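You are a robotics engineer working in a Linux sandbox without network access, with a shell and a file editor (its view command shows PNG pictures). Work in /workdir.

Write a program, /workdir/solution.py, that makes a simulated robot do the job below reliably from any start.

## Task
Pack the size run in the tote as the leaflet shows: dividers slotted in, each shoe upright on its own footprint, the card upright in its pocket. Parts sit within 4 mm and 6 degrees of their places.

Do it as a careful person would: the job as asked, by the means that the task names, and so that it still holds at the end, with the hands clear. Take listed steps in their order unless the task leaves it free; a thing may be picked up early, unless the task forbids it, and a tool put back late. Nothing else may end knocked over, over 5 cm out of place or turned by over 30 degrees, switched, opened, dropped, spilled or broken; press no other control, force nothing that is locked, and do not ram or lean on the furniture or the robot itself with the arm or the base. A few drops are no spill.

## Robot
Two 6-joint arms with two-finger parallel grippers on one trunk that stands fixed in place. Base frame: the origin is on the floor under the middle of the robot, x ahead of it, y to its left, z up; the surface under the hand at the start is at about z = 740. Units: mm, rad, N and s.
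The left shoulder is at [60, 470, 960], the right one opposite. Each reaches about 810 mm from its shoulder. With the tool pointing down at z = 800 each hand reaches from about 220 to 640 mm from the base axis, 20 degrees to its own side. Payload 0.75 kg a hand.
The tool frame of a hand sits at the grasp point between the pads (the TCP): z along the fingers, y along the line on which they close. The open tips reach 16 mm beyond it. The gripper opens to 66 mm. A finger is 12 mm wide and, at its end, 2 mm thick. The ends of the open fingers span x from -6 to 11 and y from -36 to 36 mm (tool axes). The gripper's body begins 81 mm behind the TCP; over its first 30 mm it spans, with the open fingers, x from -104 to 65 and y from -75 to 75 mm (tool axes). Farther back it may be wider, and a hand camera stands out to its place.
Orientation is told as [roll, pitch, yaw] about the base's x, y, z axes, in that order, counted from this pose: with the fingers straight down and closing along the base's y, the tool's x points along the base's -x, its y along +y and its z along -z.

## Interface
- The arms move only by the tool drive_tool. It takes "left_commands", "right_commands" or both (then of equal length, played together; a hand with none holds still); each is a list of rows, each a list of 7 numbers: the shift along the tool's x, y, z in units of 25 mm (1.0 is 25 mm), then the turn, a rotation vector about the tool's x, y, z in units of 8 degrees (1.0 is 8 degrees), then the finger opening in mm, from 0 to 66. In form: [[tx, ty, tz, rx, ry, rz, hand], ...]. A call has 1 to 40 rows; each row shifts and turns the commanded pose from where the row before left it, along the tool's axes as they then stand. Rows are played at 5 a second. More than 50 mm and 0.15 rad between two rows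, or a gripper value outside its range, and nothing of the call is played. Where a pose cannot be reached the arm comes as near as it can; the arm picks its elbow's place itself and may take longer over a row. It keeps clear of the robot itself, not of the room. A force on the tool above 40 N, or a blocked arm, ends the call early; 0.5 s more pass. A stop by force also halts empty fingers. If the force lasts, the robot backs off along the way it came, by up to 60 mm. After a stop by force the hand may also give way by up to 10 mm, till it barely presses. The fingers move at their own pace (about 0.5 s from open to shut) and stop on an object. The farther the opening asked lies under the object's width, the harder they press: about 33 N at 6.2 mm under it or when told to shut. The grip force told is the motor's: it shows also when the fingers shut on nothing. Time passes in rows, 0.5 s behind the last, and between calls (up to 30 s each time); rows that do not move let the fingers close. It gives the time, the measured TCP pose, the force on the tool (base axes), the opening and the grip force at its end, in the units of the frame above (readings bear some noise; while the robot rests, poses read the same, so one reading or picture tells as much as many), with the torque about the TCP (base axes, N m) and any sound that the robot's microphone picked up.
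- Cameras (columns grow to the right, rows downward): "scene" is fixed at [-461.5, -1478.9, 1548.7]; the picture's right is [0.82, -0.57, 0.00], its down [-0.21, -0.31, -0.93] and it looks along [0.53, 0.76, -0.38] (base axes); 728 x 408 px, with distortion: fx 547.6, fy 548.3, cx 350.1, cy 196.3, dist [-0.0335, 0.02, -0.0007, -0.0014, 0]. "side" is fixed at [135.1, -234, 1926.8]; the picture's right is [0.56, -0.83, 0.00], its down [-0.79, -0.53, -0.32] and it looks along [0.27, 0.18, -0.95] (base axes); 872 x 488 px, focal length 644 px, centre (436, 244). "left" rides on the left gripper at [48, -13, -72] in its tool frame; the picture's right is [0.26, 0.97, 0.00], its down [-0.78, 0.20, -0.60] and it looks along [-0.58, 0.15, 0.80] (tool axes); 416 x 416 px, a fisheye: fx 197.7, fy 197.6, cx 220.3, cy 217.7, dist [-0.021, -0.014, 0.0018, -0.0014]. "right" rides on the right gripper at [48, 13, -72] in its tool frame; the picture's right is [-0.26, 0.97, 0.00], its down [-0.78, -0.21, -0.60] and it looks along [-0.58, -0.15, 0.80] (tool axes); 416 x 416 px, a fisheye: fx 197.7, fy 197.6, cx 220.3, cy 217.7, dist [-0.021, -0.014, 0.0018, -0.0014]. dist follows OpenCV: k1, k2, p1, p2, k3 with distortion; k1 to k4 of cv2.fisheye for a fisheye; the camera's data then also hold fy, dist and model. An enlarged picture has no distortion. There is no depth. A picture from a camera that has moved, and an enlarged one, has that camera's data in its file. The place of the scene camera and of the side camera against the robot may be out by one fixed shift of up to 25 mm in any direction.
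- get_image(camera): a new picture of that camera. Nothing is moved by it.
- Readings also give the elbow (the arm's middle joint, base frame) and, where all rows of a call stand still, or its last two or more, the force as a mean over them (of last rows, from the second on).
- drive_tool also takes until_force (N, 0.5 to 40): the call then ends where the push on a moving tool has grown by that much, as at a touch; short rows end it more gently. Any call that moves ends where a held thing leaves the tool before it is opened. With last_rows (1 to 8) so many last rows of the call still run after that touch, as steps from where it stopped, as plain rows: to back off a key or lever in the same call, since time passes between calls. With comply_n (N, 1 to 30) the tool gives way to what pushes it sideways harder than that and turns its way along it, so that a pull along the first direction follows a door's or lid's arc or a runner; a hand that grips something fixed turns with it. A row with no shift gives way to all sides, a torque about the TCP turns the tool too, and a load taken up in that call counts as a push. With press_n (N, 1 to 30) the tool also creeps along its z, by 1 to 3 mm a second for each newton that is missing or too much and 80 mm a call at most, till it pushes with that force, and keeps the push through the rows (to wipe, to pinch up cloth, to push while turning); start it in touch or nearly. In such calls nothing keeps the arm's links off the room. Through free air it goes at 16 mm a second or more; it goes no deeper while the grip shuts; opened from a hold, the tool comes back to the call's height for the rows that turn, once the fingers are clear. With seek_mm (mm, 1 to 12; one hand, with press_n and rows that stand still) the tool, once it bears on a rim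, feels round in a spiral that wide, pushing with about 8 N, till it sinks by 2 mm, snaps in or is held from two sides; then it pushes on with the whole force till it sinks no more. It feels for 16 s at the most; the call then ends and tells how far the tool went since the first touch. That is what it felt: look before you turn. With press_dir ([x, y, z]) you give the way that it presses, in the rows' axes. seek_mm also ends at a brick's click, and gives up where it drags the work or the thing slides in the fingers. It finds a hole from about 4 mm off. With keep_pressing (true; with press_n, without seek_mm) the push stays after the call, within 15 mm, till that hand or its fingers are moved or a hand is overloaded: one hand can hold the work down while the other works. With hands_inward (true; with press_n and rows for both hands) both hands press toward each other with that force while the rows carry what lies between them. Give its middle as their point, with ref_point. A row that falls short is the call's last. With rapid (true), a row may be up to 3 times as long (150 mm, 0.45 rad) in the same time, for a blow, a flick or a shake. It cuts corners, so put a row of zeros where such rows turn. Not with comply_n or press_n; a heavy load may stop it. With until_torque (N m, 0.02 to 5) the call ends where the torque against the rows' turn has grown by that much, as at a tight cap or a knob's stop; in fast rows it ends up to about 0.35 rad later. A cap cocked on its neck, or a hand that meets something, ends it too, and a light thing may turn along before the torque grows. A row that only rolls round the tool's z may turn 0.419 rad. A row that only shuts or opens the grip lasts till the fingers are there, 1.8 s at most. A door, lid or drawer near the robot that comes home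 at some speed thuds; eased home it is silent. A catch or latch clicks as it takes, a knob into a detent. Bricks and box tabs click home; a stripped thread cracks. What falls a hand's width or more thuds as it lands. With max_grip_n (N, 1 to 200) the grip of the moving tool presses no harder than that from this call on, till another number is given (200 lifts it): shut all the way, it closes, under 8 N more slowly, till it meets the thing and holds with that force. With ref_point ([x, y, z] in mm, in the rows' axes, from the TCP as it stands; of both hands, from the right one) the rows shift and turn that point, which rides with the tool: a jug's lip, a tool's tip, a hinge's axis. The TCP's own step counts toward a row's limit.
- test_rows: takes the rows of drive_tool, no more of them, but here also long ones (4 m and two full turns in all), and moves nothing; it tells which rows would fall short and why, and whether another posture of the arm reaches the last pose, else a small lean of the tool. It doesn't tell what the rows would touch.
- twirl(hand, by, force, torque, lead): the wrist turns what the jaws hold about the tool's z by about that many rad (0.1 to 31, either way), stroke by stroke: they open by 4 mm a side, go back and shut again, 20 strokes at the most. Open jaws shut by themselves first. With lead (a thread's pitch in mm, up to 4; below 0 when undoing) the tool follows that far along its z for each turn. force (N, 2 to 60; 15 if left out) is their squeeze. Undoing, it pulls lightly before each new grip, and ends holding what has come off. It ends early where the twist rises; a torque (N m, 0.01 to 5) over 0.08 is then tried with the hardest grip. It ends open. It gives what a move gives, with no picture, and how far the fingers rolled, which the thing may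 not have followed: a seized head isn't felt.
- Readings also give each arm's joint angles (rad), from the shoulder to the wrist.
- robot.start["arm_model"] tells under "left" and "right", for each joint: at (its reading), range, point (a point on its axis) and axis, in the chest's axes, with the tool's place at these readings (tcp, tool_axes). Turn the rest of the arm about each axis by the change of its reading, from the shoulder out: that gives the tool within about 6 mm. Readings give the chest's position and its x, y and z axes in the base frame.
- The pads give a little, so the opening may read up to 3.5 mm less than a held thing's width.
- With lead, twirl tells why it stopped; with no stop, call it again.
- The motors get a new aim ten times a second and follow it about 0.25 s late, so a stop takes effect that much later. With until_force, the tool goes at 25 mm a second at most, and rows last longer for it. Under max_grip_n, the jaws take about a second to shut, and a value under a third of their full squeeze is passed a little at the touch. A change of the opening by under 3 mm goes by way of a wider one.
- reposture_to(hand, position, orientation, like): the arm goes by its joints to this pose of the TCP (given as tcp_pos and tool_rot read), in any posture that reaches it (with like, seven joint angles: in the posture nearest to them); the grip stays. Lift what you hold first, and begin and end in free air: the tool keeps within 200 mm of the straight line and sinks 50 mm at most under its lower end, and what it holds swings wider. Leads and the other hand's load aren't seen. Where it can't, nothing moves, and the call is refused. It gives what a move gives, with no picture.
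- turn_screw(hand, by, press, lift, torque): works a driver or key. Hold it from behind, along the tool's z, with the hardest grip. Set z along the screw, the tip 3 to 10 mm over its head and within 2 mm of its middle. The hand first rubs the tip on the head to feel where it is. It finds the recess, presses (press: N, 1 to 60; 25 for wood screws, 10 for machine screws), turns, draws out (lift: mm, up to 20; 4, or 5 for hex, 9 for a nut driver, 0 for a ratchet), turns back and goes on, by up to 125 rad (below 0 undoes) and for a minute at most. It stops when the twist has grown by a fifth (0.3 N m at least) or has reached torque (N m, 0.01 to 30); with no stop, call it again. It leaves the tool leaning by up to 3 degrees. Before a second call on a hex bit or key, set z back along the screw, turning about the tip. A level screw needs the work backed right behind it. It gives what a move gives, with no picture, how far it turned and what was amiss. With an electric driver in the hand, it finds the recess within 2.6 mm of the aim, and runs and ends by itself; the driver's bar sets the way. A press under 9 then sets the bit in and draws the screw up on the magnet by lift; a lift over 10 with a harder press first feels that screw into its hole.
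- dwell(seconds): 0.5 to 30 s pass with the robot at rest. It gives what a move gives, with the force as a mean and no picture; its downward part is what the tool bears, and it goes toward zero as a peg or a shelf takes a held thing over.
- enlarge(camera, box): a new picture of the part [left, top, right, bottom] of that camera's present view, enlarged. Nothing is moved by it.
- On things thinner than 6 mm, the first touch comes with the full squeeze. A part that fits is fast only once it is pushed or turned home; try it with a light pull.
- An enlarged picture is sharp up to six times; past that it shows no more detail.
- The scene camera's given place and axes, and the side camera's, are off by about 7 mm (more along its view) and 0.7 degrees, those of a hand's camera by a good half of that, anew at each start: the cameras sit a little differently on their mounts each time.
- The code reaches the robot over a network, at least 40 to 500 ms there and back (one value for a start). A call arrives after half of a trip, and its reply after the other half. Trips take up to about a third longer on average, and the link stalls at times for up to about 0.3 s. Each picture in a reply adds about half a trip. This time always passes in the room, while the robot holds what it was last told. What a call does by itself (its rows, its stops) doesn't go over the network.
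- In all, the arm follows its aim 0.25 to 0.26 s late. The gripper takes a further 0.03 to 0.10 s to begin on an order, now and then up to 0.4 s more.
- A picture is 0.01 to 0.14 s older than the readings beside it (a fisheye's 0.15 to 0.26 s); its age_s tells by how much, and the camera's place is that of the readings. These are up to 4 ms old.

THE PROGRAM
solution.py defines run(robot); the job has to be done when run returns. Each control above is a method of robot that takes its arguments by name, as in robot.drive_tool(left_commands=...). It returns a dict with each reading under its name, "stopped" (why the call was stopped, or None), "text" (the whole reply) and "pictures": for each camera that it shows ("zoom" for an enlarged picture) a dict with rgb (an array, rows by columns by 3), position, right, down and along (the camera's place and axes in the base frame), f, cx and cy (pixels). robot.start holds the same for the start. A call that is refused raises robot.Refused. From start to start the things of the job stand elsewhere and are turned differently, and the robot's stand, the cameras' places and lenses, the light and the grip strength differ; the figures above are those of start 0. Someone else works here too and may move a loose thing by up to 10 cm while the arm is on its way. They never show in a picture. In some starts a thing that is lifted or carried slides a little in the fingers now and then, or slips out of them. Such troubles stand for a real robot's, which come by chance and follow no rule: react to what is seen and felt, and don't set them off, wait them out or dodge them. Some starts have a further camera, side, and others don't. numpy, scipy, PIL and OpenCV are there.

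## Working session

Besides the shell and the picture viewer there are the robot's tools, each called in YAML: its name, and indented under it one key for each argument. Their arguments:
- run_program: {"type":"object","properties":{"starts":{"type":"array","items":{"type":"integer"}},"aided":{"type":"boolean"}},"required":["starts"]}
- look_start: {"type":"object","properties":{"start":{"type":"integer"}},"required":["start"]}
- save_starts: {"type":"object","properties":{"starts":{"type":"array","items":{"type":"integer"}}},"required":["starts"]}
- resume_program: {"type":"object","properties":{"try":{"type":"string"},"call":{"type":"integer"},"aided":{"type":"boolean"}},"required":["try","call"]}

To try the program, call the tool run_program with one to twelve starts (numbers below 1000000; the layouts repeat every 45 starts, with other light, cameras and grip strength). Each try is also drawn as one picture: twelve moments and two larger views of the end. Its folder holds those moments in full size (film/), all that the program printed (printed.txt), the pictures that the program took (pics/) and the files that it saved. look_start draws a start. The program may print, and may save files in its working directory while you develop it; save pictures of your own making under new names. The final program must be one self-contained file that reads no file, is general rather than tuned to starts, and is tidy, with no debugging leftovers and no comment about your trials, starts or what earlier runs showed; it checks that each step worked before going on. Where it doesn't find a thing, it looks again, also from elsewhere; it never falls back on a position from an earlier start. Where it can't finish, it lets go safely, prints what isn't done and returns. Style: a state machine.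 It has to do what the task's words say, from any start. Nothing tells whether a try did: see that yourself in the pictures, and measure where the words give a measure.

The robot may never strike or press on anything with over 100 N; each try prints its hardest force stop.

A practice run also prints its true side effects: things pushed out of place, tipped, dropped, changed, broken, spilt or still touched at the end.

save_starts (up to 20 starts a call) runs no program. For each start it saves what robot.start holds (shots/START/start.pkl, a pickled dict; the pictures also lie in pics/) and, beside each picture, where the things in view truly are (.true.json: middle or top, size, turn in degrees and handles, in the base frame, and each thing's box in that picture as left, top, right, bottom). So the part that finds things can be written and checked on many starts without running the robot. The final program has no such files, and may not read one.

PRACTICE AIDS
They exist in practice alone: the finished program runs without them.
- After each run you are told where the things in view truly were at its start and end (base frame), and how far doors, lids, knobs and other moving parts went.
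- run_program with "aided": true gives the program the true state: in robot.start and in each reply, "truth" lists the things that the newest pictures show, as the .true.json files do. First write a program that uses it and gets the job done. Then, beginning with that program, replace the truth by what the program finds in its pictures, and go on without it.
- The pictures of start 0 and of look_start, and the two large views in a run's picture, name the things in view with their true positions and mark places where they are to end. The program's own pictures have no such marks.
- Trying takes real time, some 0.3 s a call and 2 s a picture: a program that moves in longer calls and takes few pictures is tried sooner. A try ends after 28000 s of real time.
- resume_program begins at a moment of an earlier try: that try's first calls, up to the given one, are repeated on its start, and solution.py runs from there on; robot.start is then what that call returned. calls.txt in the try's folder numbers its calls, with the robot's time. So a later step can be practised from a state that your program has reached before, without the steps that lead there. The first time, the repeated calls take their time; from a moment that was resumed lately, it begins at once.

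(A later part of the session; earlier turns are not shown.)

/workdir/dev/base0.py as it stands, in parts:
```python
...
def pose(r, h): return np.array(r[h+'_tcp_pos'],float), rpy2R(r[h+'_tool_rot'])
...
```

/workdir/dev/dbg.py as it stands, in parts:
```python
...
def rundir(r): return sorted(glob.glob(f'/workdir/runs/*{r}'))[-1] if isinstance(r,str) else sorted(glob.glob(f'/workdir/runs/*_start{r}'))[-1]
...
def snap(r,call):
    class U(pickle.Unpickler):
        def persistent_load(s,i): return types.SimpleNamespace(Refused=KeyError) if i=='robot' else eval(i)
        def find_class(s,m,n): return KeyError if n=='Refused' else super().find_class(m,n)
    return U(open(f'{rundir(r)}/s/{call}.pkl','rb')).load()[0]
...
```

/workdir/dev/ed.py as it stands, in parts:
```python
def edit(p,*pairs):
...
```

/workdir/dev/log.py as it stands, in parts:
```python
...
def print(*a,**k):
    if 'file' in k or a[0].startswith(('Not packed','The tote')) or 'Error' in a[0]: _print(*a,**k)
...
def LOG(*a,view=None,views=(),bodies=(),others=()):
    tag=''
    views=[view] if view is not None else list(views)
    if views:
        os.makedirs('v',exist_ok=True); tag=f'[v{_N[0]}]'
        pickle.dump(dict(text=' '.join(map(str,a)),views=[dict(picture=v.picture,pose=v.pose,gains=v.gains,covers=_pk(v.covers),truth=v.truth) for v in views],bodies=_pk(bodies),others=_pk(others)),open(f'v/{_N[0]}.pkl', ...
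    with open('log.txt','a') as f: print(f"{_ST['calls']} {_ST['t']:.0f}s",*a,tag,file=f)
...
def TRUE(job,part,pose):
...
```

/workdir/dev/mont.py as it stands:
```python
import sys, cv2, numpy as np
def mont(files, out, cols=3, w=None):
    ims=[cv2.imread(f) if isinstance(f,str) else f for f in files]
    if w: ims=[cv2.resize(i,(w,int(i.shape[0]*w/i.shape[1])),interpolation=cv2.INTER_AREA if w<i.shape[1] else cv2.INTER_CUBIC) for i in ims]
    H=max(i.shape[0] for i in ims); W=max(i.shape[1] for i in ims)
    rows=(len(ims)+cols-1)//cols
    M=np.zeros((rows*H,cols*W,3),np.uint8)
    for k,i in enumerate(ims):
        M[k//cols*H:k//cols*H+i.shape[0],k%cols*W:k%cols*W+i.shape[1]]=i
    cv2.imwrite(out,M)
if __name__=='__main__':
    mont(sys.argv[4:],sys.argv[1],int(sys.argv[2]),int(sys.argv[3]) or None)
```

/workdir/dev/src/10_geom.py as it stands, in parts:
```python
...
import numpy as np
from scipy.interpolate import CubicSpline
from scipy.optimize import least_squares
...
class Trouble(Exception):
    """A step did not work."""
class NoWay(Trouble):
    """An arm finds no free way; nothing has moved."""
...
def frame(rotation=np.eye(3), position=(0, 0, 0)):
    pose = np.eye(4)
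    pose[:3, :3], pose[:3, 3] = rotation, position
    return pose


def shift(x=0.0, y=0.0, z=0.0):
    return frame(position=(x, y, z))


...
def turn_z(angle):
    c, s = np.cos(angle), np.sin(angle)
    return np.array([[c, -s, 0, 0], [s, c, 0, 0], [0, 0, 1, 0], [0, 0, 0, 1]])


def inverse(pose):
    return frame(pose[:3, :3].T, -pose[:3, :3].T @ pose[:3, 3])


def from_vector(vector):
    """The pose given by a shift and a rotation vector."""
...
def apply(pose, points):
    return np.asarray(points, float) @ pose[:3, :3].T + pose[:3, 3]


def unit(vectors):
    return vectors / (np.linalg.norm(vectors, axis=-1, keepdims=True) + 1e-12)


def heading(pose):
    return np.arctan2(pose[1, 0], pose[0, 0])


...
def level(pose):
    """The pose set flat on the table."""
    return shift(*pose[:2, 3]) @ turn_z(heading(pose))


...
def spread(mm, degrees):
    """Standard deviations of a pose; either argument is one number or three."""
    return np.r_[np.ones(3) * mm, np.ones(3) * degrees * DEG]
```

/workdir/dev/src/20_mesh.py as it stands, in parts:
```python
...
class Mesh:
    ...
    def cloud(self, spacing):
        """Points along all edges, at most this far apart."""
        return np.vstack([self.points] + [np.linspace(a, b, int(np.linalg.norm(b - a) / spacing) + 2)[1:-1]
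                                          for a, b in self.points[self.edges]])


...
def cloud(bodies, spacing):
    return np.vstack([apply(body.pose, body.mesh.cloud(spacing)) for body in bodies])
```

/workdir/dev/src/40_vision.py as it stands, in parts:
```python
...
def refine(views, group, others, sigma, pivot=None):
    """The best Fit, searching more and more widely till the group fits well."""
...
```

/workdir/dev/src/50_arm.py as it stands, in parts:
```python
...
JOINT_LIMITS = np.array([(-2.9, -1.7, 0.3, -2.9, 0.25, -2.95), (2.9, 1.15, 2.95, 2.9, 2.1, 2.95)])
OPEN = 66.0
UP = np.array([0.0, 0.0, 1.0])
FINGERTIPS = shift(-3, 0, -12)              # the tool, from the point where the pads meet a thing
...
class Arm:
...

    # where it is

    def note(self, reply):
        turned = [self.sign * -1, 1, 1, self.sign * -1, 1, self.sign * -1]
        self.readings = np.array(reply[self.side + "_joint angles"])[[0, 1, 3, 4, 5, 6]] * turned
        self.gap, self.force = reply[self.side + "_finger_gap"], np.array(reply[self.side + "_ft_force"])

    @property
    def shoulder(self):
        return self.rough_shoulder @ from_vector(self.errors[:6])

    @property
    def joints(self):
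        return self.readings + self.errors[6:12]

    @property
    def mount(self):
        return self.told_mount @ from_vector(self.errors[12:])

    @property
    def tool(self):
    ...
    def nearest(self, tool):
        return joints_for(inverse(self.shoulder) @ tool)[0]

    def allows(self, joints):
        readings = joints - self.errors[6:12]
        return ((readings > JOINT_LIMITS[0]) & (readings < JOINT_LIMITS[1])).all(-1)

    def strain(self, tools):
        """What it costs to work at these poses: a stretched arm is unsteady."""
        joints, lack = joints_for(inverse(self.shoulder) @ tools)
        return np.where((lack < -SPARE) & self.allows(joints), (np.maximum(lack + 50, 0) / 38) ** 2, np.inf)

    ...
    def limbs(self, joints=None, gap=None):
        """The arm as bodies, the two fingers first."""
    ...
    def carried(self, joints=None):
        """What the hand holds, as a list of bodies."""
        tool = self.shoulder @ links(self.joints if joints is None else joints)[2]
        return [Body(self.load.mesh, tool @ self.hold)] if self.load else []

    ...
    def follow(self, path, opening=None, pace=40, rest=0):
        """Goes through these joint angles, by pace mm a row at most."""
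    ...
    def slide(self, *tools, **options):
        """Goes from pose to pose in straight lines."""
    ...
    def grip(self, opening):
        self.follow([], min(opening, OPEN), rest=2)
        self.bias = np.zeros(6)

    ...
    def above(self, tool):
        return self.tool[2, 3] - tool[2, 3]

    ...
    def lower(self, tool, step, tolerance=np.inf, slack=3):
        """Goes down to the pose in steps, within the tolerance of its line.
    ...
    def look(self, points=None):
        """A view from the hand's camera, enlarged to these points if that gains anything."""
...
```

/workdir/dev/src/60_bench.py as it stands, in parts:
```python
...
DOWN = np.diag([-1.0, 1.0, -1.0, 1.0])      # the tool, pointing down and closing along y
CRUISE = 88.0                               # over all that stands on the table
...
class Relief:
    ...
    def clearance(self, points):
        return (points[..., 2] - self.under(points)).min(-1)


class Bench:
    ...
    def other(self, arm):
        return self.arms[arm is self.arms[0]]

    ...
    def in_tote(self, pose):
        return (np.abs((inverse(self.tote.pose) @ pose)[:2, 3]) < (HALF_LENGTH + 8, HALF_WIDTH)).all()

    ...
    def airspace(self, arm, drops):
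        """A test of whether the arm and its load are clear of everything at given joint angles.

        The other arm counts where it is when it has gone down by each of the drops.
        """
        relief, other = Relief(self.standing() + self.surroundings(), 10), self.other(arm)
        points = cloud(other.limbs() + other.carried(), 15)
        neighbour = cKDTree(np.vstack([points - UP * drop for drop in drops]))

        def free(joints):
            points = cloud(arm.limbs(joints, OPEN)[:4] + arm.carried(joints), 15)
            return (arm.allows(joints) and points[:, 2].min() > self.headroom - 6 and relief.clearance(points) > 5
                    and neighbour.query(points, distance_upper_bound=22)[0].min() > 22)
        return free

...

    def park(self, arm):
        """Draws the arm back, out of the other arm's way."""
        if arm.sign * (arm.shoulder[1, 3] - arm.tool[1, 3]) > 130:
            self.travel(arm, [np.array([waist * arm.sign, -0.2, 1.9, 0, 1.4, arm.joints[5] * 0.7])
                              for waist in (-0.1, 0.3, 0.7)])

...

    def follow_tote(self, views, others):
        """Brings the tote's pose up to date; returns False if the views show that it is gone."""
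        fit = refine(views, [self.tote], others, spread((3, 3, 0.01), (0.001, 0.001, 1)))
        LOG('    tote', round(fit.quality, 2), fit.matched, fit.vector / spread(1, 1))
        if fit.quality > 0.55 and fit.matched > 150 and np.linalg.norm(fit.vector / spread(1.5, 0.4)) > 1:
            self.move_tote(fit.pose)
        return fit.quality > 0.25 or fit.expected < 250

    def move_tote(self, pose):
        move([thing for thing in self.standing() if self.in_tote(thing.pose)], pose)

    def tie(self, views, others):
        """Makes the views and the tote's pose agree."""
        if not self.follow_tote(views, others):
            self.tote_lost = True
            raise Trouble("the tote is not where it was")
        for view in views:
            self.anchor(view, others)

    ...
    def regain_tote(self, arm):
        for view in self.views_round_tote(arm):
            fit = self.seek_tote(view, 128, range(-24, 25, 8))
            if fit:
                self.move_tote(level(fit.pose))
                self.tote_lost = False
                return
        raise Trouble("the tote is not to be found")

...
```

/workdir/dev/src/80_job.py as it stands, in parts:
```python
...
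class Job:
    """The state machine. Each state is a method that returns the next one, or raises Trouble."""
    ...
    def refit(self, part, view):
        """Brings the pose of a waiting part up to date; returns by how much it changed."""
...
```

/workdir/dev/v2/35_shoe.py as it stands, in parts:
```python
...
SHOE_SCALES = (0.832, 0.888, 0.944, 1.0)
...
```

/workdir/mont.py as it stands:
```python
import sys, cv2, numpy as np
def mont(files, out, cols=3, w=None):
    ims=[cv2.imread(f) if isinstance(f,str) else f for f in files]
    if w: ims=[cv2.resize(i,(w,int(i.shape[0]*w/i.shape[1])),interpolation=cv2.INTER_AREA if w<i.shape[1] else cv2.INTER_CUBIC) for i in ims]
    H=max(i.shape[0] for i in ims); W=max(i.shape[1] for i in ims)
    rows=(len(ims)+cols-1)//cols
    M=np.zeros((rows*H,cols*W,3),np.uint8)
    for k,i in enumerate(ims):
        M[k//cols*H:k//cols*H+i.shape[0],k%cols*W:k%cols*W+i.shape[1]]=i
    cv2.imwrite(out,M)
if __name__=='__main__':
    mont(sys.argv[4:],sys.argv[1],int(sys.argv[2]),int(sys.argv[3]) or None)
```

```bash
cd /workdir/dev && cat log.py x_drop.py && cat ed.py sm.sh L.sh && cat dbg.py && cat t32.py && ls /workdir/runs | tail -20
```

```text
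# ---- development logging (not part of the final program)
import pickle, time, os, sys, traceback
np.set_printoptions(precision=2, suppress=True, linewidth=220)
_print=print
def print(*a,**k):
    if 'file' in k or a[0].startswith(('Not packed','The tote')) or 'Error' in a[0]: _print(*a,**k)
_T0=time.time(); _N=[0]; _ST={'t':0,'calls':0,'truth':None}
_VI=View.__init__
def _vi(self,picture,pose,gains):
    _VI(self,picture,pose,gains); self.picture=picture; self.truth=_ST['truth']
View.__init__=_vi
def _meshname(m):
    for k,v in globals().items():
        if v is m: return k
    for i,v in enumerate(globals().get('SHOES',[])):
        if v is m: return f'SHOES[{i}]'
def _pk(bs): return [(_meshname(b.mesh),np.array(b.pose)) for b in bs]
def LOG(*a,view=None,views=(),bodies=(),others=()):
    tag=''
    views=[view] if view is not None else list(views)
    if views:
        os.makedirs('v',exist_ok=True); tag=f'[v{_N[0]}]'
        pickle.dump(dict(text=' '.join(map(str,a)),views=[dict(picture=v.picture,pose=v.pose,gains=v.gains,covers=_pk(v.covers),truth=v.truth) for v in views],bodies=_pk(bodies),others=_pk(others)),open(f'v/{_N[0]}.pkl','wb')); _N[0]+=1
    with open('log.txt','a') as f: print(f"{_ST['calls']} {_ST['t']:.0f}s",*a,tag,file=f)
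class KeyboardError(Exception): pass
class _Spy:
    def __init__(s,r): s.r=r; s.start=r.start; s.Refused=r.Refused; _ST['truth']=r.start.get('truth')
    def __getattr__(s,n):
        def f(**k):
            if os.path.exists('/workdir/dev/STOP') or os.path.exists('STOP'): raise KeyboardError('stop')
            t=time.time(); r=getattr(s.r,n)(**k); _ST['calls']+=1; _ST['t']=r.get('t',_ST['t']); _ST['truth']=r.get('truth'); _ST['sim']=_ST.get('sim',0)+time.time()-t
            if r.get('truth'):
                with open('truth.pkl','ab') as g: pickle.dump((_ST['calls'],_ST['t'],n,r['truth']),g)
            extra=[l for l in r['text'].split('\n') if l and not l.startswith(('t:','left_','right_','chest','left joints','right joints','stops so far'))]
            if n not in('get_image','enlarge') and extra: LOG('   !',' | '.join(extra)[:260])
            return r
        return f
_run=run
def run(robot):
    try: _run(_Spy(robot))
    finally: LOG('END real',round(time.time()-_T0),'sim',round(_ST.get('sim',0)),'cpu',round(time.process_time()))
def DESCRIBE(leg):
    g=leg.grasp@inverse(FINGERTIPS); z=g[:3,2]
    return f"[{leg.arm.side} at {g[:3,3].round()} pitch {np.arctan2(z[0],-z[2])/DEG:.0f} roll {np.arcsin(z[1])/DEG:.0f} flip {int(g[1,1]<0)} w {leg.width:.0f}/{leg.opening:.0f} -> {leg.goal[:3,3].round()} {Rotation.from_matrix(leg.goal[:3,:3]).as_euler('ZYX',True).round()} {DESCRIBE(leg.taker) if leg.taker else ''}]"
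def TRUE(job,part,pose):
    T=_ST['truth']
    if not T: return ''
    for t in T:
        if 'tote' in t['name']: _ST['o']=np.array([t['centre'][0]+3.5,t['centre'][1],740])
    if 'o' not in _ST: return ''
    P=part.mesh.points; c=apply(pose,[0,0,P[:,2].max()/2 if isinstance(part,Board) else 37.5*P[:,2].max()/76.3])
    C=[t for t in T if t['name'].endswith(part.name.split()[-1])]
    if not C: return 'true?'
    t=min(C,key=lambda t:np.linalg.norm(t['centre']-_ST['o']-c))
    return f"est {c.round(1)} {heading(pose)/DEG:.1f} {lean(pose)/DEG:.1f} true {t['centre']-_ST['o']} {t['yaw']+90*('shoe' in t['name'])} {t['tilt']}"
class _P(pickle.Pickler):
    def persistent_id(s,o):
        if isinstance(o,_Spy): return 'robot'
        if isinstance(o,Mesh): return _meshname(o)
        if isinstance(o,type) and o.__name__ in globals() and globals()[o.__name__] is o and o.__module__==Job.__module__: return o.__name__
def SAVE(job):
    os.makedirs('s',exist_ok=True)
    with open(f"s/{_ST['calls']}.pkl",'wb') as f: _P(f).dump((job,_ST.get('o')))
def run(robot):
    spy=_Spy(robot)
    try:
        if robot.start.get('t',1)>0:
            name,call=open('/workdir/dev/resume.txt').read().split()
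            class U(pickle.Unpickler):
                def persistent_load(s,i): return spy if i=='robot' else eval(i)
            job,o=U(open(f'/workdir/runs/{name}/s/{call}.pkl','rb')).load(); _ST['calls']=int(call)
            if o is not None: _ST['o']=o
            Job.begin=lambda s:s.plan
            job.run()
        else: _run(spy)
    except Exception: LOG(traceback.format_exc()); print(traceback.format_exc()[-500:])
    finally: LOG('END real',round(time.time()-_T0),'sim',round(_ST.get('sim',0)),'cpu',round(time.process_time()))
# experiment: let each shoe fall once on its way (starts 45..899)
import os
_START=int(os.getcwd().split('start')[-1].split('_')[0]) if 'start' in os.getcwd() else 0
_RNG=np.random.default_rng(_START); _DROPPED=set(); _follow=Arm.follow
def _follow2(self,path,opening=None,pace=40,rest=0):
    if not(45<=_START<900 and pace==30 and isinstance(self.load,Shoe) and self.load.name not in _DROPPED): return _follow(self,path,opening,pace,rest)
    _DROPPED.add(self.load.name)
    P=[self.joints]+list(path); Q=np.vstack([np.linspace(a,b,21)[1:] for a,b in zip(P,P[1:])])
    X=np.array([(self.shoulder@links(q)[2])[:3,3] for q in Q]); w=1+2.*((abs(X[:,0])<190)&(abs(X[:,1])<180)); w[-2:]=0
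    k=_RNG.choice(len(Q),p=w/w.sum()); k2=min(k+3,len(Q)-1); real=self.robot; gap=self.gap
    class R:
        def drive_tool(s,**kw):
            for rows in kw.values():
                for row in rows[-3:]: row[6]=gap+3
            return real.drive_tool(**kw)
    self.robot=R()
    try: _follow(self,list(path[:k2//20])+[Q[k2]],opening,pace,rest)
    finally: self.robot=real
    self.grip(0); LOG('DROP',self.load.name,X[k2].round(),self.gap)
    raise Trouble('dropped on purpose')
Arm.follow=_follow2
def edit(p,*pairs):
    p='/workdir/dev/src/'+p; s=open(p).read()
    for pr in pairs:
        if len(pr)==3:
            assert s.count(pr[0])==1,(p,pr[0],s.count(pr[0]))
            i=s.index(pr[0]); j=s.index(pr[1],i+1) if pr[1] else len(s); s=s[:i]+pr[2]+s[j:]
        else:
            assert s.count(pr[0])==1,(p,pr[0],s.count(pr[0])); s=s.replace(*pr)
    open(p,'w').write(s)
#!/bin/bash
# summary of troubles and rescues of a run
awk '/righting/{r=1} /plan 0/{if(r)print; r=0} /TROUBLE/&&!/on purpose/||/DROP|lies|righting.*inf|final.*False|Error/{print}' /workdir/runs/$1/log.txt | sed 's/; the commanded.*//; s/ shoe//; s/plan 0//; s/  */ /g; s/\. / /g; s/\.\]/]/g' | awk '{k=$0; sub(/^[0-9]+ [0-9]+s/,"",k); if(k!=p)print; p=k}' | cut -c1-140
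#!/bin/bash
awk -v a=$2 -v b=$3 '$1>=a&&$1<=b' /workdir/runs/$1/log.txt | grep -v "anchor\|review\|find \|ahead" | sed 's/  */ /g; s/\. / /g; s/\.\]/]/g; s/; the commanded.*//' | cut -c1-${4:-170}
import sys,glob,pickle,time,os
sys.path.insert(0,'/workdir/dev')
for _f in sorted(glob.glob('/workdir/dev/src/*.py')): exec(compile(open(_f).read(),_f,'exec'))
from mont import mont
np.set_printoptions(precision=2,suppress=True,linewidth=200)
PAL=np.array([[255,120,190],[255,220,0],[0,200,90],[255,0,0],[140,80,20],[70,90,200],[255,200,255],[0,0,0],[255,255,255],[230,230,180],[170,160,130],[90,90,90]],np.uint8)
def picpose(p): return frame(Rotation.from_matrix(np.array([p['right'],p['down'],p['along']]).T).as_matrix(),p['position'])
def overlay(view,bodies,others=(),k=2,reach=2,gamma=.8):
    im=cv2.resize((255*np.clip(view.rgb[...,::-1]/255,0,1)**gamma).astype(np.uint8),None,fx=k,fy=k,interpolation=cv2.INTER_CUBIC)
    for b in bodies:
        P,A,M,M2=view.outline(b,list(bodies)+[o for o in others if not any(o is x for x in bodies)])
        if not len(P): continue
        off,found=view.find_borders(P,A,M,M2,reach*max(1,round(view.f/200)))
        for uv,o,f in zip(view.pixels(P),off,found):
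            cv2.circle(im,tuple(np.rint(((uv+.5)*k-.5)*16).astype(int)),18,(0,0,255) if not f else (0,255,0) if abs(o)<.8*max(1,view.f/200)**.5 else (255,255,0),-1,cv2.LINE_AA,4)
    return im
def labels(view,k=2): return cv2.resize(PAL[view.shares.argmax(2)][...,::-1],None,fx=k,fy=k,interpolation=cv2.INTER_NEAREST)
def floor_gains(pic,pose,tote):
    v=View(pic,pose,[1,1,1]); P,A,M,M2=v.outline(tote,[]); off,found=v.find_borders(P,A,M,M2,3); k=found&(M<4)
    t=np.median(tint(v.colours((unit(P)+A*4/v.f)[None])[0])[k],0); d=np.exp((TINTS[BLUE]-t)*1.06); return np.array([d[0],1,d[1]])
def LOG(*a,**k):
    if a[0]=="find": print("   ",a[1],[f[0] for f in a[3]],*a[4:])
    else: print(*a)
def rundir(r): return sorted(glob.glob(f'/workdir/runs/*{r}'))[-1] if isinstance(r,str) else sorted(glob.glob(f'/workdir/runs/*_start{r}'))[-1]
def unpk(l): return [Body(eval(n),p) for n,p in l if n]
def load(r,n):
    d=pickle.load(open(f'{rundir(r)}/v/{n}.pkl','rb')); V=[]
    for x in d['views']:
        v=View(x['picture'],x['pose'],x['gains']); v.covers=unpk(x['covers']); v.truth=x['truth']; v.picture=x['picture']; V.append(v)
    return V,unpk(d['bodies']),unpk(d['others']),d['text']
def grid(ims,cols,w=None,out='/workdir/tmp/a.png'):
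    w=w or ims[0].shape[1]; ims=[cv2.resize(i,(w,w),interpolation=cv2.INTER_AREA) for i in ims]; ims+=[ims[0]*0]*(-len(ims)%cols)
    cv2.imwrite(out,np.vstack([np.hstack(ims[i:i+cols]) for i in range(0,len(ims),cols)]))
import json
def layout(s):
    A=[json.load(open(f))['things'] for f in glob.glob(f'/workdir/shots/{s%45}/pics/*.true.json')]; out={}
    for n in {t['name'] for T in A for t in T}: out[n]=max([[t for t in T if t['name']==n] for T in A],key=len)
    return out
import types
def snap(r,call):
    class U(pickle.Unpickler):
        def persistent_load(s,i): return types.SimpleNamespace(Refused=KeyError) if i=='robot' else eval(i)
        def find_class(s,m,n): return KeyError if n=='Refused' else super().find_class(m,n)
    return U(open(f'{rundir(r)}/s/{call}.pkl','rb')).load()[0]
exec('def DESCRIBE'+open('/workdir/dev/log.py').read().split('def DESCRIBE')[1].split('def TRUE')[0])
from dbg import *
# planning for the two real falls
for r,c,name,pos,e in (('022_start3',958,'left red shoe',(80,-89.7,44),(-7.5,14.3,62.6)),('022_start7',572,'left yellow shoe',(-6.6,26,63.4),(10.8,-.7,-1.9))):
    old=snap(r,c); rob=types.SimpleNamespace(start=pickle.load(open('/workdir/shots/0/start.pkl','rb')),Refused=KeyError); job=Job(rob)
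    for a,b in zip(job.bench.things,old.bench.things): a.pose=b.pose; a.packed=getattr(b,'packed',0)
    for a,b in zip(job.bench.arms,old.bench.arms): a.errors,a.rough_shoulder=b.errors,b.rough_shoulder
    shoe=[p for p in job.parts if p.name==name][0]; shoe.pose=frame(Rotation.from_euler('ZYX',e,True).as_matrix(),pos)
    t=time.time(); leg=next_leg(job.bench,job.waiting); print(DESCRIBE(leg),time.time()-t,(shoe.pose@leg.grasp)[:3,:3][2])
020_start11
020_start5
021_start5
022_start0
022_start1
022_start11
022_start13
022_start2
022_start3
022_start5
022_start7
023_start2
024_start0
024_start11
024_start13
024_start3
024_start49
024_start51
024_start53
024_start59
```

```bash
cd /workdir/dev && for r in 024_start51 024_start53 024_start59 024_start49; do echo "== $r"; ./sm.sh $r; done
```

```text
== 024_start51
415 604s DROP left green [-103 41 160] 0.1 
433 634s lies left green 0.94 True est [-72.1 -29.4 63.1] 0.2 28.3 true [-71.5 -29 62 ] -2.0 28 
433 634s left green [right at [-19 0 43] pitch 0 roll 0 flip 0 w 45/66 -> [ -90 -235 -0] [150 0 0] ] 
472 715s TROUBLE the left green is not where it was 
506 762s TROUBLE the right hand meets something on its way down 
620 930s DROP right red [ 24 176 160] 0.4 
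632 955s right red [left at [-20 0 46] pitch 0 roll 0 flip 0 w 48/66 -> [-89 316 -0] [120 0 -0] ] 
768 1154s DROP left pink [-16 -59 180] 0.1 
785 1184s lies left pink 0.89 True est [ -20.3 -131.8 67.4] -8.5 59.2 true [ -18.5 -129 67 ] -2.0 59 
785 1184s left pink [right at [50 0 13] pitch -30 roll 0 flip 0 w 45/66 -> [-151 -234 0] [-30 -0 0] ] 
887 1339s DROP right pink [ 13 -92 147] 0.3 
905 1365s lies right pink 0.91 True est [ 79.2 -202 24.8] -5.1 90.4 true [ 80.5 -201 25 ] 85.0 90 
905 1365s right pink [right at [-36 14 25] pitch 0 roll -76 flip 1 w 46/66 -> [ -93 -215 7] [180 0 15] ] 
927 1403s TROUBLE the right hand meets something on its way down 
934 1412s right pink [right at [-36 14 25] pitch 46 roll -70 flip 0 w 46/66 -> [ -93 -215 7] [180 0 15] ] 
957 1440s TROUBLE the right hand meets something on its way down 
964 1448s right pink [right at [22 6 22] pitch 80 roll -60 flip 1 w 42/63 -> [ -93 -215 24] [180 22 15] ] 
1003 1505s TROUBLE the right arm was stopped: stopped in row 4 (right hand): the arm was blocked
1021 1530s lies right pink 0.85 True est [-187.7 -152.5 24.3] -114.6 90.7 true [-187.5 -151 25 ] -24.0 90 
1021 1530s right pink [right at [40 7 18] pitch 80 roll -75 flip 0 w 32/53 -> [ -3 -215 13] [180 0 29] ] 
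1043 1574s TROUBLE the tote is not where it was 
1056 1599s TROUBLE the tote is not to be found 
== 024_start53
393 522s DROP left green [-102 -175 157] 0.3 
495 664s DROP right red [-87 59 162] 0.1 
513 694s lies right red 0.93 True est [-26.3 104 101.1] 20.2 0.4 true [-25.5 104 101 ] 20.0 0 
513 694s right red [left at [-20 0 46] pitch 15 roll 0 flip 1 w 48/66 -> [ 90 415 -0] [-0 0 0] ] 
659 909s DROP left pink [ -51 -103 166] 0.0 
677 933s lies left pink 0.86 False est [ -37.4 -194.7 31.2] -15.3 0.0 true [ -34.5 -195 35 ] -15.0 7 
791 1097s DROP right pink [-102 38 154] 0.1 
810 1135s lies right pink 0.88 True est [-80.4 49.5 27.7] 22.1 90.1 true [-78.5 51 28 ] -71.0 90 
810 1135s right pink [right at [40 -7 18] pitch 80 roll 75 flip 0 w 32/40 -> [ 150 -256 13] [-90 -0 -29] ] 
827 1168s TROUBLE the right hand meets something on its way down 
834 1175s right pink [left at [-36 -14 25] pitch 46 roll 70 flip 0 w 46/54 -> [-148 216 7] [180 -0 -15] ] 
841 1191s right pink [left at [-36 -14 25] pitch 0 roll 76 flip 0 w 46/54 -> [-148 216 7] [180 -0 -15] ] 
865 1214s TROUBLE the left hand meets something on its way down 
873 1225s right pink [left at [-36 -14 25] pitch 0 roll 76 flip 1 w 46/54 -> [ 3 415 7] [180 -0 -15] ] 
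889 1255s TROUBLE the fingers have missed the right pink 
899 1269s right pink [right at [-36 -14 25] pitch 0 roll 90 flip 0 w 46/66 -> [ 150 -256 13] [-90 -0 -29] ] 
953 1362s lies right pink 0.89 True est [ 100.8 -201 23.1] 178.9 91.6 true [ 97.5 -196 24 ] 86.0 90 
953 1362s right pink [right at [-36 -14 25] pitch -46 roll 70 flip 1 w 46/54 -> [-151 -374 7] [-150 -0 -15] ] 
1022 1458s lies left green 0.79 False est [ 65.4 -353.9 35.4] -174.7 0.0 true [ 63.5 -349 35 ] 185.0 0 
1108 1570s TROUBLE the left hand meets something on its way down 
1187 1678s DROP left yellow [-41 271 196] 0.0 
1204 1705s lies left yellow 0.85 True est [-72.1 413.7 25.9] 28.8 88.1 true [-75.5 414 27 ] -51.0 89 
1204 1705s left yellow [left at [43 -8 20] pitch -10 roll 90 flip 0 w 34/55 -> [-88 257 14] [-91 0 -29] ] 
1256 1786s lies right green 0.83 False est [ 95.7 603.4 35.4] -27.0 0.0 true [ 93.5 602 35 ] -27.0 0 
1317 1885s DROP right yellow [ -78 -136 159] 0.0 
1343 1923s TROUBLE the right arm was stopped: stopped in row 3 (right hand): the force on the tool passed its limit at 40 N (the readings ar
1350 1932s TROUBLE the tote is not where it was 
1373 1970s lies right yellow 0.92 True est [ -42.3 -220.3 55.8] -10.2 32.6 true [ -44.5 -219 55 ] -1.0 32 
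1373 1970s right yellow [right at [-18 0 41] pitch 15 roll 0 flip 0 w 43/64 -> [ 117 -229 -0] [3 0 0] ] 
1396 2017s TROUBLE the tote is not where it was 
1400 2021s TROUBLE the right arm was stopped: stopped in row 2 (right hand): the force on the tool passed its limit at 40 N (the readings ar
1406 2033s TROUBLE the right arm finds no free way 
1471 2145s TROUBLE the right hand meets something on its way down 
1622 2337s DROP right green [-164 134 161] 0.0 
1639 2358s lies right green 0.82 True est [-82.4 184.7 43.7] 16.6 8.7 true [-96.5 117 35 ] 3.0 0 
1639 2358s right green [left at [-19 0 43] pitch 0 roll 0 flip 0 w 45/66 -> [-122 223 -0] [-4 -0 0] ] 
1751 2507s DROP left red [ 118 -182 173] 0.2 
1799 2555s TROUBLE the right hand meets something on its way down 
2114 2888s TROUBLE the right arm finds no free way 
== 024_start59
410 736s DROP left pink [-45 27 183] 0.2 
427 767s lies left pink 0.92 True est [-10.4 -68.5 94.9] 0.3 0.7 true [-10.5 -69 95 ] 0.0 0 
427 767s left pink [right at [-17 0 38] pitch 0 roll 0 flip 0 w 40/61 -> [ -89 -315 0] [ 0 0 -0] ] 
526 949s DROP right pink [-87 29 151] 0.0 
544 981s lies right pink 0.93 True est [-45.2 -51.6 64.5] -53.8 76.5 true [-45.5 -52 64 ] 4.0 76 
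544 981s right pink [right at [50 0 13] pitch -30 roll 0 flip 1 w 45/66 -> [ 59 -235 0] [-30 0 -0] ] 
562 1025s TROUBLE the fingers have missed the right pink 
570 1038s right pink [right at [50 0 13] pitch -60 roll 0 flip 0 w 45/66 -> [ 149 -235 21] [-120 -22 -0] ] 
573 1050s right pink [right at [-17 0 38] pitch -30 roll 0 flip 0 w 40/48 -> [ 89 -235 0] [150 -0 0] ] 
676 1238s DROP left yellow [-60 361 152] 0.2 
691 1266s TROUBLE the left yellow is not where it was 
798 1460s DROP right yellow [ 7 -214 152] 0.0 
866 1572s DROP left green [ 3 -66 204] 0.1 
883 1601s lies left green 0.92 True est [ -11.5 -122.4 97.9] 2.7 3.1 true [ -11.5 -123 99 ] 3.0 3 
883 1601s left green [right at [-19 0 43] pitch 0 roll 0 flip 0 w 45/66 -> [ 89 -235 -0] [30 0 -0] ] 
981 1772s DROP right green [ 145 -190 150] 0.0 
1054 1889s DROP left red [ -51 -438 170] 0.1 
1124 2006s DROP right red [-59 258 163] 0.0 
1141 2034s lies right red 0.8 True est [-53.9 299.3 28.2] 98.0 90.9 true [-54.5 300 29 ] 5.0 90 
1141 2034s right red [left at [48 -9 22] pitch 36 roll 70 flip 0 w 38/59 -> [-89 315 8] [120 -0 -15] ] 
1178 2114s TROUBLE the right red is not to be found 
== 024_start49
438 634s DROP right red [ -1 160 163] 0.0 
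456 661s lies right red 0.9 True est [ 53.4 244.5 61.2] 24.4 0.4 true [ 54.5 245 61 ] 25.0 0 
456 661s right red [left at [-20 0 46] pitch 0 roll 0 flip 0 w 48/66 -> [-119 275 -0] [90 -0 -0] ] 
509 750s DROP left green [-86 -21 165] 0.1 
527 777s lies left green 0.87 True est [ -78.6 -126.8 64.5] 6.4 40.2 true [ -78.5 -128 64 ] 21.0 40 
527 777s left green [right at [57 0 15] pitch -15 roll -14 flip 0 w 51/66 -> [-149 -255 -0] [-120 0 -0] ] 
660 985s DROP left pink [-10 -23 170] 0.0 
678 1017s lies left pink 0.88 True est [ 37.5 -110.1 69.3] -9.6 47.6 true [ 38.5 -110 69 ] -5.0 48 
678 1017s left pink [right at [-17 0 38] pitch 45 roll 0 flip 1 w 40/61 -> [-150 -235 0] [150 0 -0] ] 
781 1189s DROP right pink [-43 -16 149] 0.0 
799 1224s lies right pink 0.91 True est [ 24.7 -89.3 95.5] 0.8 0.3 true [ 25.5 -89 95 ] 1.0 0 
799 1224s right pink [right at [-17 0 38] pitch 0 roll 0 flip 0 w 40/61 -> [ 90 -235 0] [30 -0 -0] ] 
894 1365s DROP left yellow [-53 14 162] 0.0 
914 1402s lies left yellow 0.88 True est [-10.2 93.4 97.7] -36.9 0.9 true [-9.5 94 97 ] -37.0 0 
914 1402s left yellow [left at [-18 0 41] pitch 15 roll 0 flip 0 w 43/64 -> [-119 395 -0] [-0 -0 0] ] 
1010 1554s TROUBLE the right arm was stopped: stopped in row 9 (right hand): the held thing left the tool
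1035 1592s DROP right yellow [ 139 -353 163] 0.0 
1151 1755s DROP right green [ 101 -486 159] 0.0 
1188 1807s TROUBLE the right arm was stopped: stopped in row 1 (right hand): the held thing left the tool
1208 1843s lies right green 0.92 False est [93.7 50.6 39.4] -0.6 0.0 true [94.5 50 39 ] -1.0 0 
1242 1894s TROUBLE the right hand meets something on its way down 
1375 2074s DROP left red [ 59 -40 163] 0.0 
1392 2108s lies left red 0.95 True est [ 94.5 -85.3 101 ] -15.7 1.1 true [ 95.5 -85 101 ] -16.0 1 
1392 2108s left red [right at [-20 0 46] pitch 15 roll 0 flip 1 w 48/66 -> [ 90 -235 -0] [-30 -0 -0] ] 
```

```bash
cd /workdir/dev && ./L.sh 024_start53 2030 2116 150 | grep -v "settle" | head -70; echo; ./L.sh 024_start53 1317 1345 170 | head -40
```

```text
2031 2800s tote 0.87 301 [-1.13 -0.84 -0 0 0 -0.08] 
2031 2800s load card 0.81 78 [-0.31 0.46 -1.81 -1.06 1.12 -0.41] [0.13 0.08 0.2 0.17 0.3 0.16] est [-129.3 -83.3 73.9] -86.4 2.0 true [-175.5 -12 73 ]
2033 2800s tote 0.86 301 [-1.15 -0.89 0 0 0 -0.14] 
2033 2800s load card 0.82 75 [ 0.3 0.2 -0.89 -0.02 0.05 -0.22] [0.13 0.08 0.2 0.18 0.31 0.16] est [-129.2 -83.5 73 ] -86.6 2.0 true [-175.5 -12 73 ] -
2034 2803s lower 6 stray 1.1 lag 1.1 [-0.9 -1.9 3.1] 0.5 
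2035 2804s lower 4 stray 1.4 lag -0.4 [-1.5 -2.3 3.7] 0.5 
2036 2804s lower 0 stray 1.3 lag -0.7 [-2 0.8 5 ] 0.5 
2039 2806s tote 0.42 130 [-7.46 -0.3 -0 -0 -0 -0.35] 
2039 2806s load card 0.68 42 [ 0.32 0.81 1.61 0.2 0.09 -0.66] [0.13 0.19 0.22 0.87 0.44 0.18] est [-129.2 -84.7 62.2] -86.6 1.2 true [-175.5 -13 61 ] 
2039 2806s == release card 
2043 2813s == check card 
2046 2814s tote 0.46 215 [-7.05 -0.19 0 -0 -0 0.03] 
2046 2814s check card 0.68 54 [-0.52 -0.39 4.02 0.04 -0.15 -0.13] [0.26 0.3 0.13 0.29 0.31 0.15] est [-130.3 -83.4 63.6] -86.1 9.5 true [-175.5 -12 60
2046 2814s miss inf False 
2046 2814s == plan card 
2046 2814s plan 0 card [right at [ 0 0 50] pitch 0 roll 0 flip 0 w 2/10 -> [-175 0 30] [-90 0 0] ] 
2046 2814s == pick card 
2050 2825s refit card 0.75 9 [ 3.67 -2.28 0.04 0.01 0.08 0.13] est [-126.6 -85.7 63.6] -85.9 9.5 true [-175.5 -12 60 ] -86.0 3 [v262]
2053 2828s refit card 0.88 15 [-0.7 2.62 -0.59 0.07 0.31 -0.19] est [-127.1 -83.1 62.2] -86.1 16.3 true [-175.5 -12 60 ] -86.0 3 [v263]
2060 2834s lower 16 stray 6.6 lag -0.8 [0.7 0 2.4] 10.3 
2066 2838s lower 8 stray 5.4 lag -0.7 [0.7 1.2 1.9] 10.3 
2072 2843s lower 0 stray 4.8 lag 1.9 [0.6 0.8 3 ] 10.3 
2078 2848s lower 0 stray 5.1 lag 0.0 [-3.7 -3.7 0.5] 10.3 
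2084 2853s gap 0.4 1.5 
2085 2855s == carry card 
2087 2857s == insert card 
2091 2861s tote 0.58 234 [-5.02 -0.43 -0 -0 -0 -0.15] 
2091 2861s load card 0.5 28 [ 2.94 5.78 5.49 -4.73 5.26 11.93] [0.96 2.25 1.69 2.39 0.39 0.55] est [-121.9 -87.4 123.9] -68.5 67.0 true [-173.5 -10 11
2093 2868s ! right hand out of reach, approached as far as the arm can: row 2 (row 2: joint 6 at its end (1 is at the shoulder); short by 8.0 mm and 0
2093 2868s lower 16 stray 20.4 lag 8.2 [6.4 8.1 3.4] 0.8 
2094 2868s lower 16 stray 20.3 lag 7.9 [ 3.3 4.4 13.5] 0.8 
2101 2874s lower 29 stray 13.3 lag 1.8 [1.4 1.5 3.6] 0.5 
2102 2875s lower 23 stray 15.2 lag 5.3 [1.4 0.1 5.4] 0.5 
2103 2876s lower 19 stray 16.0 lag 7.8 [-0.6 0.3 13.7] 0.6 
2110 2882s lower 36 stray 10.5 lag 0.6 [0.1 0 2.1] 0.5 
2111 2883s lower 27 stray 11.9 lag 2.6 [0 1 5.4] 0.5 
2112 2883s lower 20 stray 14.7 lag 7.4 [0.9 0.4 9.8] 0.6 
2113 2884s TROUBLE the right hand meets something on its way down 
2113 2884s == recover card 
2113 2884s == carry card 
2114 2888s TROUBLE the right arm finds no free way 
2114 2888s == recover card 
2114 2888s == carry card 
2114 2888s TROUBLE the right arm finds no free way 
2114 2888s == recover card 
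2114 2888s == carry card 
2114 2888s TROUBLE the right arm finds no free way 
2114 2888s == recover card 
2114 2888s == carry card 
2114 2888s TROUBLE the right arm finds no free way 
2114 2888s == recover card 
2114 2888s == carry card 
2114 2888s TROUBLE the right arm finds no free way 
2114 2888s == recover card 
2114 2888s == turn_back card 
2114 2888s == carry card 
2114 2888s TROUBLE the right arm finds no free way 
2114 2888s == recover card 
2114 2888s == carry card 
2114 2888s TROUBLE the right arm finds no free way 
2114 2888s == recover card 
2114 2888s == carry card 
2114 2888s TROUBLE the right arm finds no free way 
2114 2888s == recover card 
2114 2888s == carry card 
2114 2888s TROUBLE the right arm finds no free way 
2114 2888s == recover card 
2114 2888s == carry card 
2114 2888s TROUBLE the right arm finds no free way 
2114 2888s == recover card 

1317 1885s DROP right yellow shoe [ -78 -136 159] 0.0 
1317 1885s TROUBLE dropped on purpose 
1317 1885s == recover right yellow shoe 
1320 1889s == survey None 
1326 1895s survey [v186]
1326 1895s == tell_feet None 
1326 1895s == plan None 
1326 1895s plan 0 right yellow shoe [right at [-18 0 46] pitch 0 roll 0 flip 0 w 43/64 -> [ -87 -121 4] [ 0 0 -0] ] 
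1326 1895s == pick right yellow shoe 
1329 1904s refit right yellow shoe 0.82 107 [-1.55 -0.06 -0.39 0.15 -0.29 -0.05] est [ -16 -192.4 32.4] -3.4 0.2 true [ -18.5 -191 33 ] -4.0 0 [v188]
1332 1907s refit right yellow shoe 0.86 130 [ 1.56 -0.13 0.44 -0.34 -0.16 -0.03] est [ -14.6 -192.3 32.8] -3.4 0.2 true [ -18.5 -191 33 ] -4.0 0 [v189]
1334 1909s lower 36 stray 0.7 lag -1.1 [-0.2 -1 2.8] 65.8 
1335 1909s lower 26 stray 0.4 lag -1.1 [0.7 0.2 2.4] 65.8 
1336 1910s lower 17 stray 0.3 lag 0.2 [1.3 1.3 3.8] 65.8 
1337 1911s lower 8 stray 0.2 lag -0.7 [2 0.9 2.6] 65.8 
1338 1912s lower 0 stray 0.7 lag -0.6 [ 0.8 -0.1 2.2] 65.8 
1339 1918s gap 49.1 42.624 
1342 1922s == carry right yellow shoe 
1343 1923s ! stopped in row 3 (right hand): the force on the tool passed its limit at 40 N (the readings are from after the stop)
1343 1923s TROUBLE the right arm was stopped: stopped in row 3 (right hand): the force on the tool passed its limit at 40 N (the readings are from after the stop)
1343 1923s == recover right yellow shoe 
1344 1924s == carry right yellow shoe 
```

```bash
cd /workdir/dev && cat > t33.py <<'E'
from dbg import *
for r in ('024_start53','024_start0','024_start3','024_start49'):
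    cs=sorted(int(os.path.basename(f)[:-4]) for f in glob.glob(rundir(r)+'/s/*.pkl'))
    print(r,[(c,'%.0e'%abs(np.linalg.det(snap(r,c).bench.tote.pose)-1)) for c in cs[-12::2]+cs[-1:]])
E
python3 t33.py
```

```text
024_start53 [(1503, '1e-07'), (1605, '3e-06'), (1688, '3e-06'), (1759, '3e-06'), (1843, '3e-06'), (1983, '4e-04'), (2046, '1e-02')]
024_start0 [(602, '4e-15'), (694, '2e-12'), (777, '3e-10'), (834, '1e-09'), (919, '3e-08'), (1008, '9e-07'), (1066, '4e-06')]
024_start3 [(697, '7e-12'), (785, '3e-11'), (884, '2e-08'), (964, '3e-06'), (1014, '1e-05'), (1109, '3e-04'), (1165, '2e-03')]
024_start49 [(1088, '8e-14'), (1159, '4e-13'), (1249, '2e-12'), (1358, '2e-12'), (1429, '2e-12'), (1516, '2e-12'), (1571, '3e-10')]
```

```bash
cd /workdir/dev && cp -r src v3 && cat > e1.py <<'E'
from ed import edit
edit('10_geom.py',('''def inverse(pose):
    return frame(pose[:3, :3].T, -pose[:3, :3].T @ pose[:3, 3])


''',''),('from scipy.interpolate','from numpy.linalg import inv as inverse\nfrom scipy.interpolate'))
edit('60_bench.py',
('''        def free(joints):
''','    def park(','''        def margins(joints):
            points = cloud(arm.limbs(joints, OPEN)[:4] + arm.carried(joints), 15)
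            return np.array([points[:, 2].min() - self.headroom + 6, relief.clearance(points) - 5,
                             neighbour.query(points, distance_upper_bound=22)[0].min() - 22])

        present = np.minimum(margins(arm.joints) - 1, 0)
        return lambda joints: (margins(joints) > present * (np.abs(joints - arm.joints).sum() < 0.5)).all()

    def route(self, arm, goal, free):
        """Joint angles that lead through free air to the goal, or None."""
        def leg(a, b):
            return all(free(joints) for joints in np.linspace(a, b, int(np.abs(b - a).sum() / 0.12) + 3)[1:-1])

        start = arm.joints
        if leg(start, goal):
            return [goal]
        for rise, fold in itertools.product((0.12, 0.3, 0.55), (0, 0.3, 0.6)):
            tuck = np.array([0, -rise - 0.6 * fold, fold, 0, rise - 0.4 * fold, 0])
            for via in ([(start + goal) / 2 + tuck], [start + tuck, goal + tuck]):
                path = [start, *np.clip(via, *arm.limits), goal]
                if all(map(free, path[1:-1])) and all(map(leg, path, path[1:])):
                    return path[1:]
        return None

    def travel(self, arm, goals, opening=None, drops=(0,)):
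        """Takes the arm to the first of these joint angles to which the way is free."""
        free = self.airspace(arm, drops)
        for goal in itertools.islice(filter(free, filter(arm.allows, goals)), 8):
            path = self.route(arm, goal, free)
            if path:
                return arm.follow(path, opening, pace=30 if arm.load else 47)
        raise NoWay(f"the {arm.side} arm finds no free way")

'''),
('''        The other arm counts where it is when it has gone down by each of the drops.
''','''        The other arm counts where it is when it has gone down by each of the drops. An arm that
        is too near to something may stay as near for the first part of its way.
'''),
('''    def follow_tote(self''','    def move_tote','''    def follow_tote(self, views, others):
        """Brings the tote's pose up to date, if the views show enough of it."""
        fit = refine(views, [self.tote], others, spread((3, 3, 0.01), (0.001, 0.001, 1)))
        LOG('    tote', round(fit.quality, 2), fit.matched, fit.vector / spread(1, 1))
        if fit.quality < 0.25 and fit.expected > 250:
            self.tote_lost = True
            raise Trouble("the tote is not where it was")
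        if fit.quality > 0.55 and fit.matched > 150 and np.linalg.norm(fit.vector / spread(1.5, 0.4)) > 1:
            self.move_tote(fit.pose)

'''),
('''        if not self.follow_tote(views, others):
            self.tote_lost = True
            raise Trouble("the tote is not where it was")
''','''        self.follow_tote(views, others)
'''),
('if self.in_tote(thing.pose)], pose)','if self.in_tote(thing.pose)], level(pose))'),
('self.move_tote(level(fit.pose))','self.move_tote(fit.pose)'))
edit('50_arm.py',('''    def allows(self, joints):
''','    def strain(','''    def allows(self, joints):
        return (joints == np.clip(joints, *self.limits)).all(-1)

'''),('''    @property
    def mount(self):''','''    @property
    def limits(self):
        return JOINT_LIMITS + self.errors[6:12]

    @property
    def mount(self):'''))
E
python3 e1.py && cat > x_exp.py <<'E'
_plan=Job.plan
def _exp(self):
    bench=self.bench; shoe=[s for s in self.shoes if s.fallen][0]; arm=min(bench.arms,key=lambda a:np.linalg.norm(a.shoulder[:3,3]-shoe.middle))
    bench.headroom=CRUISE
    s=SHOE_SCALES[shoe.material]; side=np.sign(shoe.pose[2,1])
    spot=apply(shoe.pose,np.array([-10,25*side,20])*s); away=unit(shoe.pose[:3,2]*(1,1,0))
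    tools=[shift(*spot)@turn_z(heading(shoe.pose)+k*np.pi/2)@DOWN@shift(-3,0,-16) for k in (1,-1)]
    tool=min(tools,key=lambda t:arm.strain(t)+abs(arm.nearest(t)[5])*.1)
    bench.park(bench.other(arm)); bench.travel(arm,[arm.nearest(shift(z=70)@tool)],10)
    v=bench.look(arm); LOG('before',TRUE(self,shoe,shoe.pose),view=v)
    arm.lower(shift(z=6)@tool,10,2.5); arm.lower(shift(z=-8)@tool,2,slack=99)
    t0=arm.tool; LOG('touch',arm.above(tool),arm.force)
    for d in (5,10,15,20):
        arm.slide(shift(*away*d-UP*3)@t0,pace=5); LOG('drag',d,(arm.tool-t0)[:3,3],arm.force)
    arm.rise(CRUISE+40); arm.grip(OPEN)
    v=bench.look(arm); LOG('after',TRUE(self,shoe,shoe.pose),view=v)
    # side-wall pinch on a standing shoe
    for shoe in [s for s in self.shoes if not s.fallen and not s.packed]:
        s=SHOE_SCALES[shoe.material]
        for arm in bench.arms:
            tool=shoe.pose@shift(-30*s,20.5*s,48*s)@DOWN@FINGERTIPS
            if arm.strain(tool)<.5 and arm.strain(shift(z=90)@tool)<.5:
                bench.park(bench.other(arm)); bench.travel(arm,[arm.nearest(shift(z=90)@tool)],OPEN)
                self.refit(shoe,bench.look(arm)); tool=shoe.pose@shift(-30*s,20.5*s,48*s)@DOWN@FINGERTIPS
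                arm.grip(18); arm.lower(tool,6,2,slack=99); arm.grip(0); LOG('pinch',arm.gap,arm.above(tool))
                arm.slide(shift(z=60)@arm.tool); LOG('lifted',arm.gap,view=bench.look(arm)); LOG(TRUE(self,shoe,shift(z=60)@shoe.pose))
                return None
Job.plan=_exp
E
./build.sh dev/x_exp.py && echo "024_start51 905" > resume.txt && ls ../runs/024_start51/s | tr '\n' ' '
```

```text
2089 solution.py
1021.pkl 119.pkl 204.pkl 270.pkl 333.pkl 397.pkl 433.pkl 479.pkl 513.pkl 563.pkl 601.pkl 629.pkl 632.pkl 670.pkl 713.pkl 751.pkl 785.pkl 820.pkl 869.pkl 905.pkl 934.pkl 964.pkl 
```

resume_program:
  try: "024_start51"
  call: 905
  aided: true

```text
start 51: the program ran to its end; ended at 1420 s after 50 calls; force stops 0; side effects: runl is still touched; picture: runs/025_start51/film.png
truly, at the start (base frame, mm): brown divider middle [526.0, 196.0, 776.0], turned 1.0 degrees; brown divider middle [525.0, 232.0, 776.0], turned 1.0 degrees; brown divider middle [525.0, 268.0, 776.0], turned 1.0 degrees; white divider middle [524.0, 304.0, 776.0], turned 1.0 degrees; pink shoe middle [335.0, -384.0, 771.0], turned -89.0 degrees; pink shoe middle [532.0, -292.0, 771.0], turned -70.0 degrees; yellow shoe middle [287.0, 414.0, 773.0], turned -13.0 degrees; yellow shoe middle [410.0, -589.0, 773.0], turned 115.0 degrees; green shoe middle [341.0, -289.0, 775.0], turned -83.0 degrees; green shoe middle [548.0, -407.0, 775.0], turned 75.0 degrees; red shoe middle [346.0, -465.0, 778.0], turned 92.0 degrees; red shoe middle [537.0, 465.0, 777.0], turned 14.0 degrees; size run card middle [293.0, 222.0, 776.0], turned -72.0 degrees; grooved tote middle [441.0, -50.0, 776.0], turned -90.0 degrees; card stand middle [292.0, 221.0, 751.0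], turned -72.0 degrees; shoe strap middle [288.0, 421.0, 790.0], turned to -0.0 degrees (shut 0.0, open 110.0)
truly, at the end (base frame, mm): brown divider middle [445.0, -133.0, 774.0], turned -180.0 degrees; brown divider middle [494.0, -53.0, 812.0], turned 17.0 degrees; brown divider middle [443.0, 29.0, 774.0], turned 0.0 degrees; white divider middle [494.0, -53.0, 812.0], turned -95.0 degrees; pink shoe middle [356.0, 70.0, 775.0], turned -90.0 degrees; pink shoe middle [525.0, -252.0, 765.0], turned -3.0 degrees; yellow shoe middle [290.0, 414.0, 836.0], turned -14.0 degrees; yellow shoe middle [410.0, -589.0, 773.0], turned 115.0 degrees; green shoe middle [444.0, 439.0, 775.0], turned -1.0 degrees; green shoe middle [548.0, -407.0, 775.0], turned 75.0 degrees; red shoe middle [346.0, -465.0, 778.0], turned 92.0 degrees; red shoe middle [534.0, -565.0, 777.0], turned 0.0 degrees; size run card middle [293.0, 222.0, 776.0], turned -72.0 degrees; shoe strap middle [291.0, 422.0, 852.0], turned to -0.0 degrees (shut 0.0, open 110.0); shoe strap middle [449.0, 447.0, 798.0], turned to 11.7 degrees (shut 0.0, open 110.0); card stand middle [292.0, 221.0, 751.0], turned -72.0 degrees
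truly, parts that move: shoe strap turns from 0 (shut) to 110 (open) degrees: -0 at the start, -0 to 13.8 on the way, -0 at the end; shoe strap turns from 0 (shut) to 110 (open) degrees: -0 at the start, -0 to -0 on the way, -0 at the end; shoe strap turns from 0 (shut) to 110 (open) degrees: -0 at the start, -0 to -0 on the way, -0 at the end; shoe strap turns from 0 (shut) to 110 (open) degrees: -0 at the start, -0 to -0 on the way, -0 at the end; shoe strap turns from 0 (shut) to 110 (open) degrees: -0 at the start, -0 to -0 on the way, -0 at the end; shoe strap turns from 0 (shut) to 110 (open) degrees: -0 at the start, -0 to -0 on the way, -0 at the end; shoe strap turns from 0 (shut) to 110 (open) degrees: -0 at the start, -0 to -0 on the way, -0 at the end; shoe strap turns from 0 (shut) to 110 (open) degrees: -0 at the start, -0 to -0 on the way, -0 at the end
```

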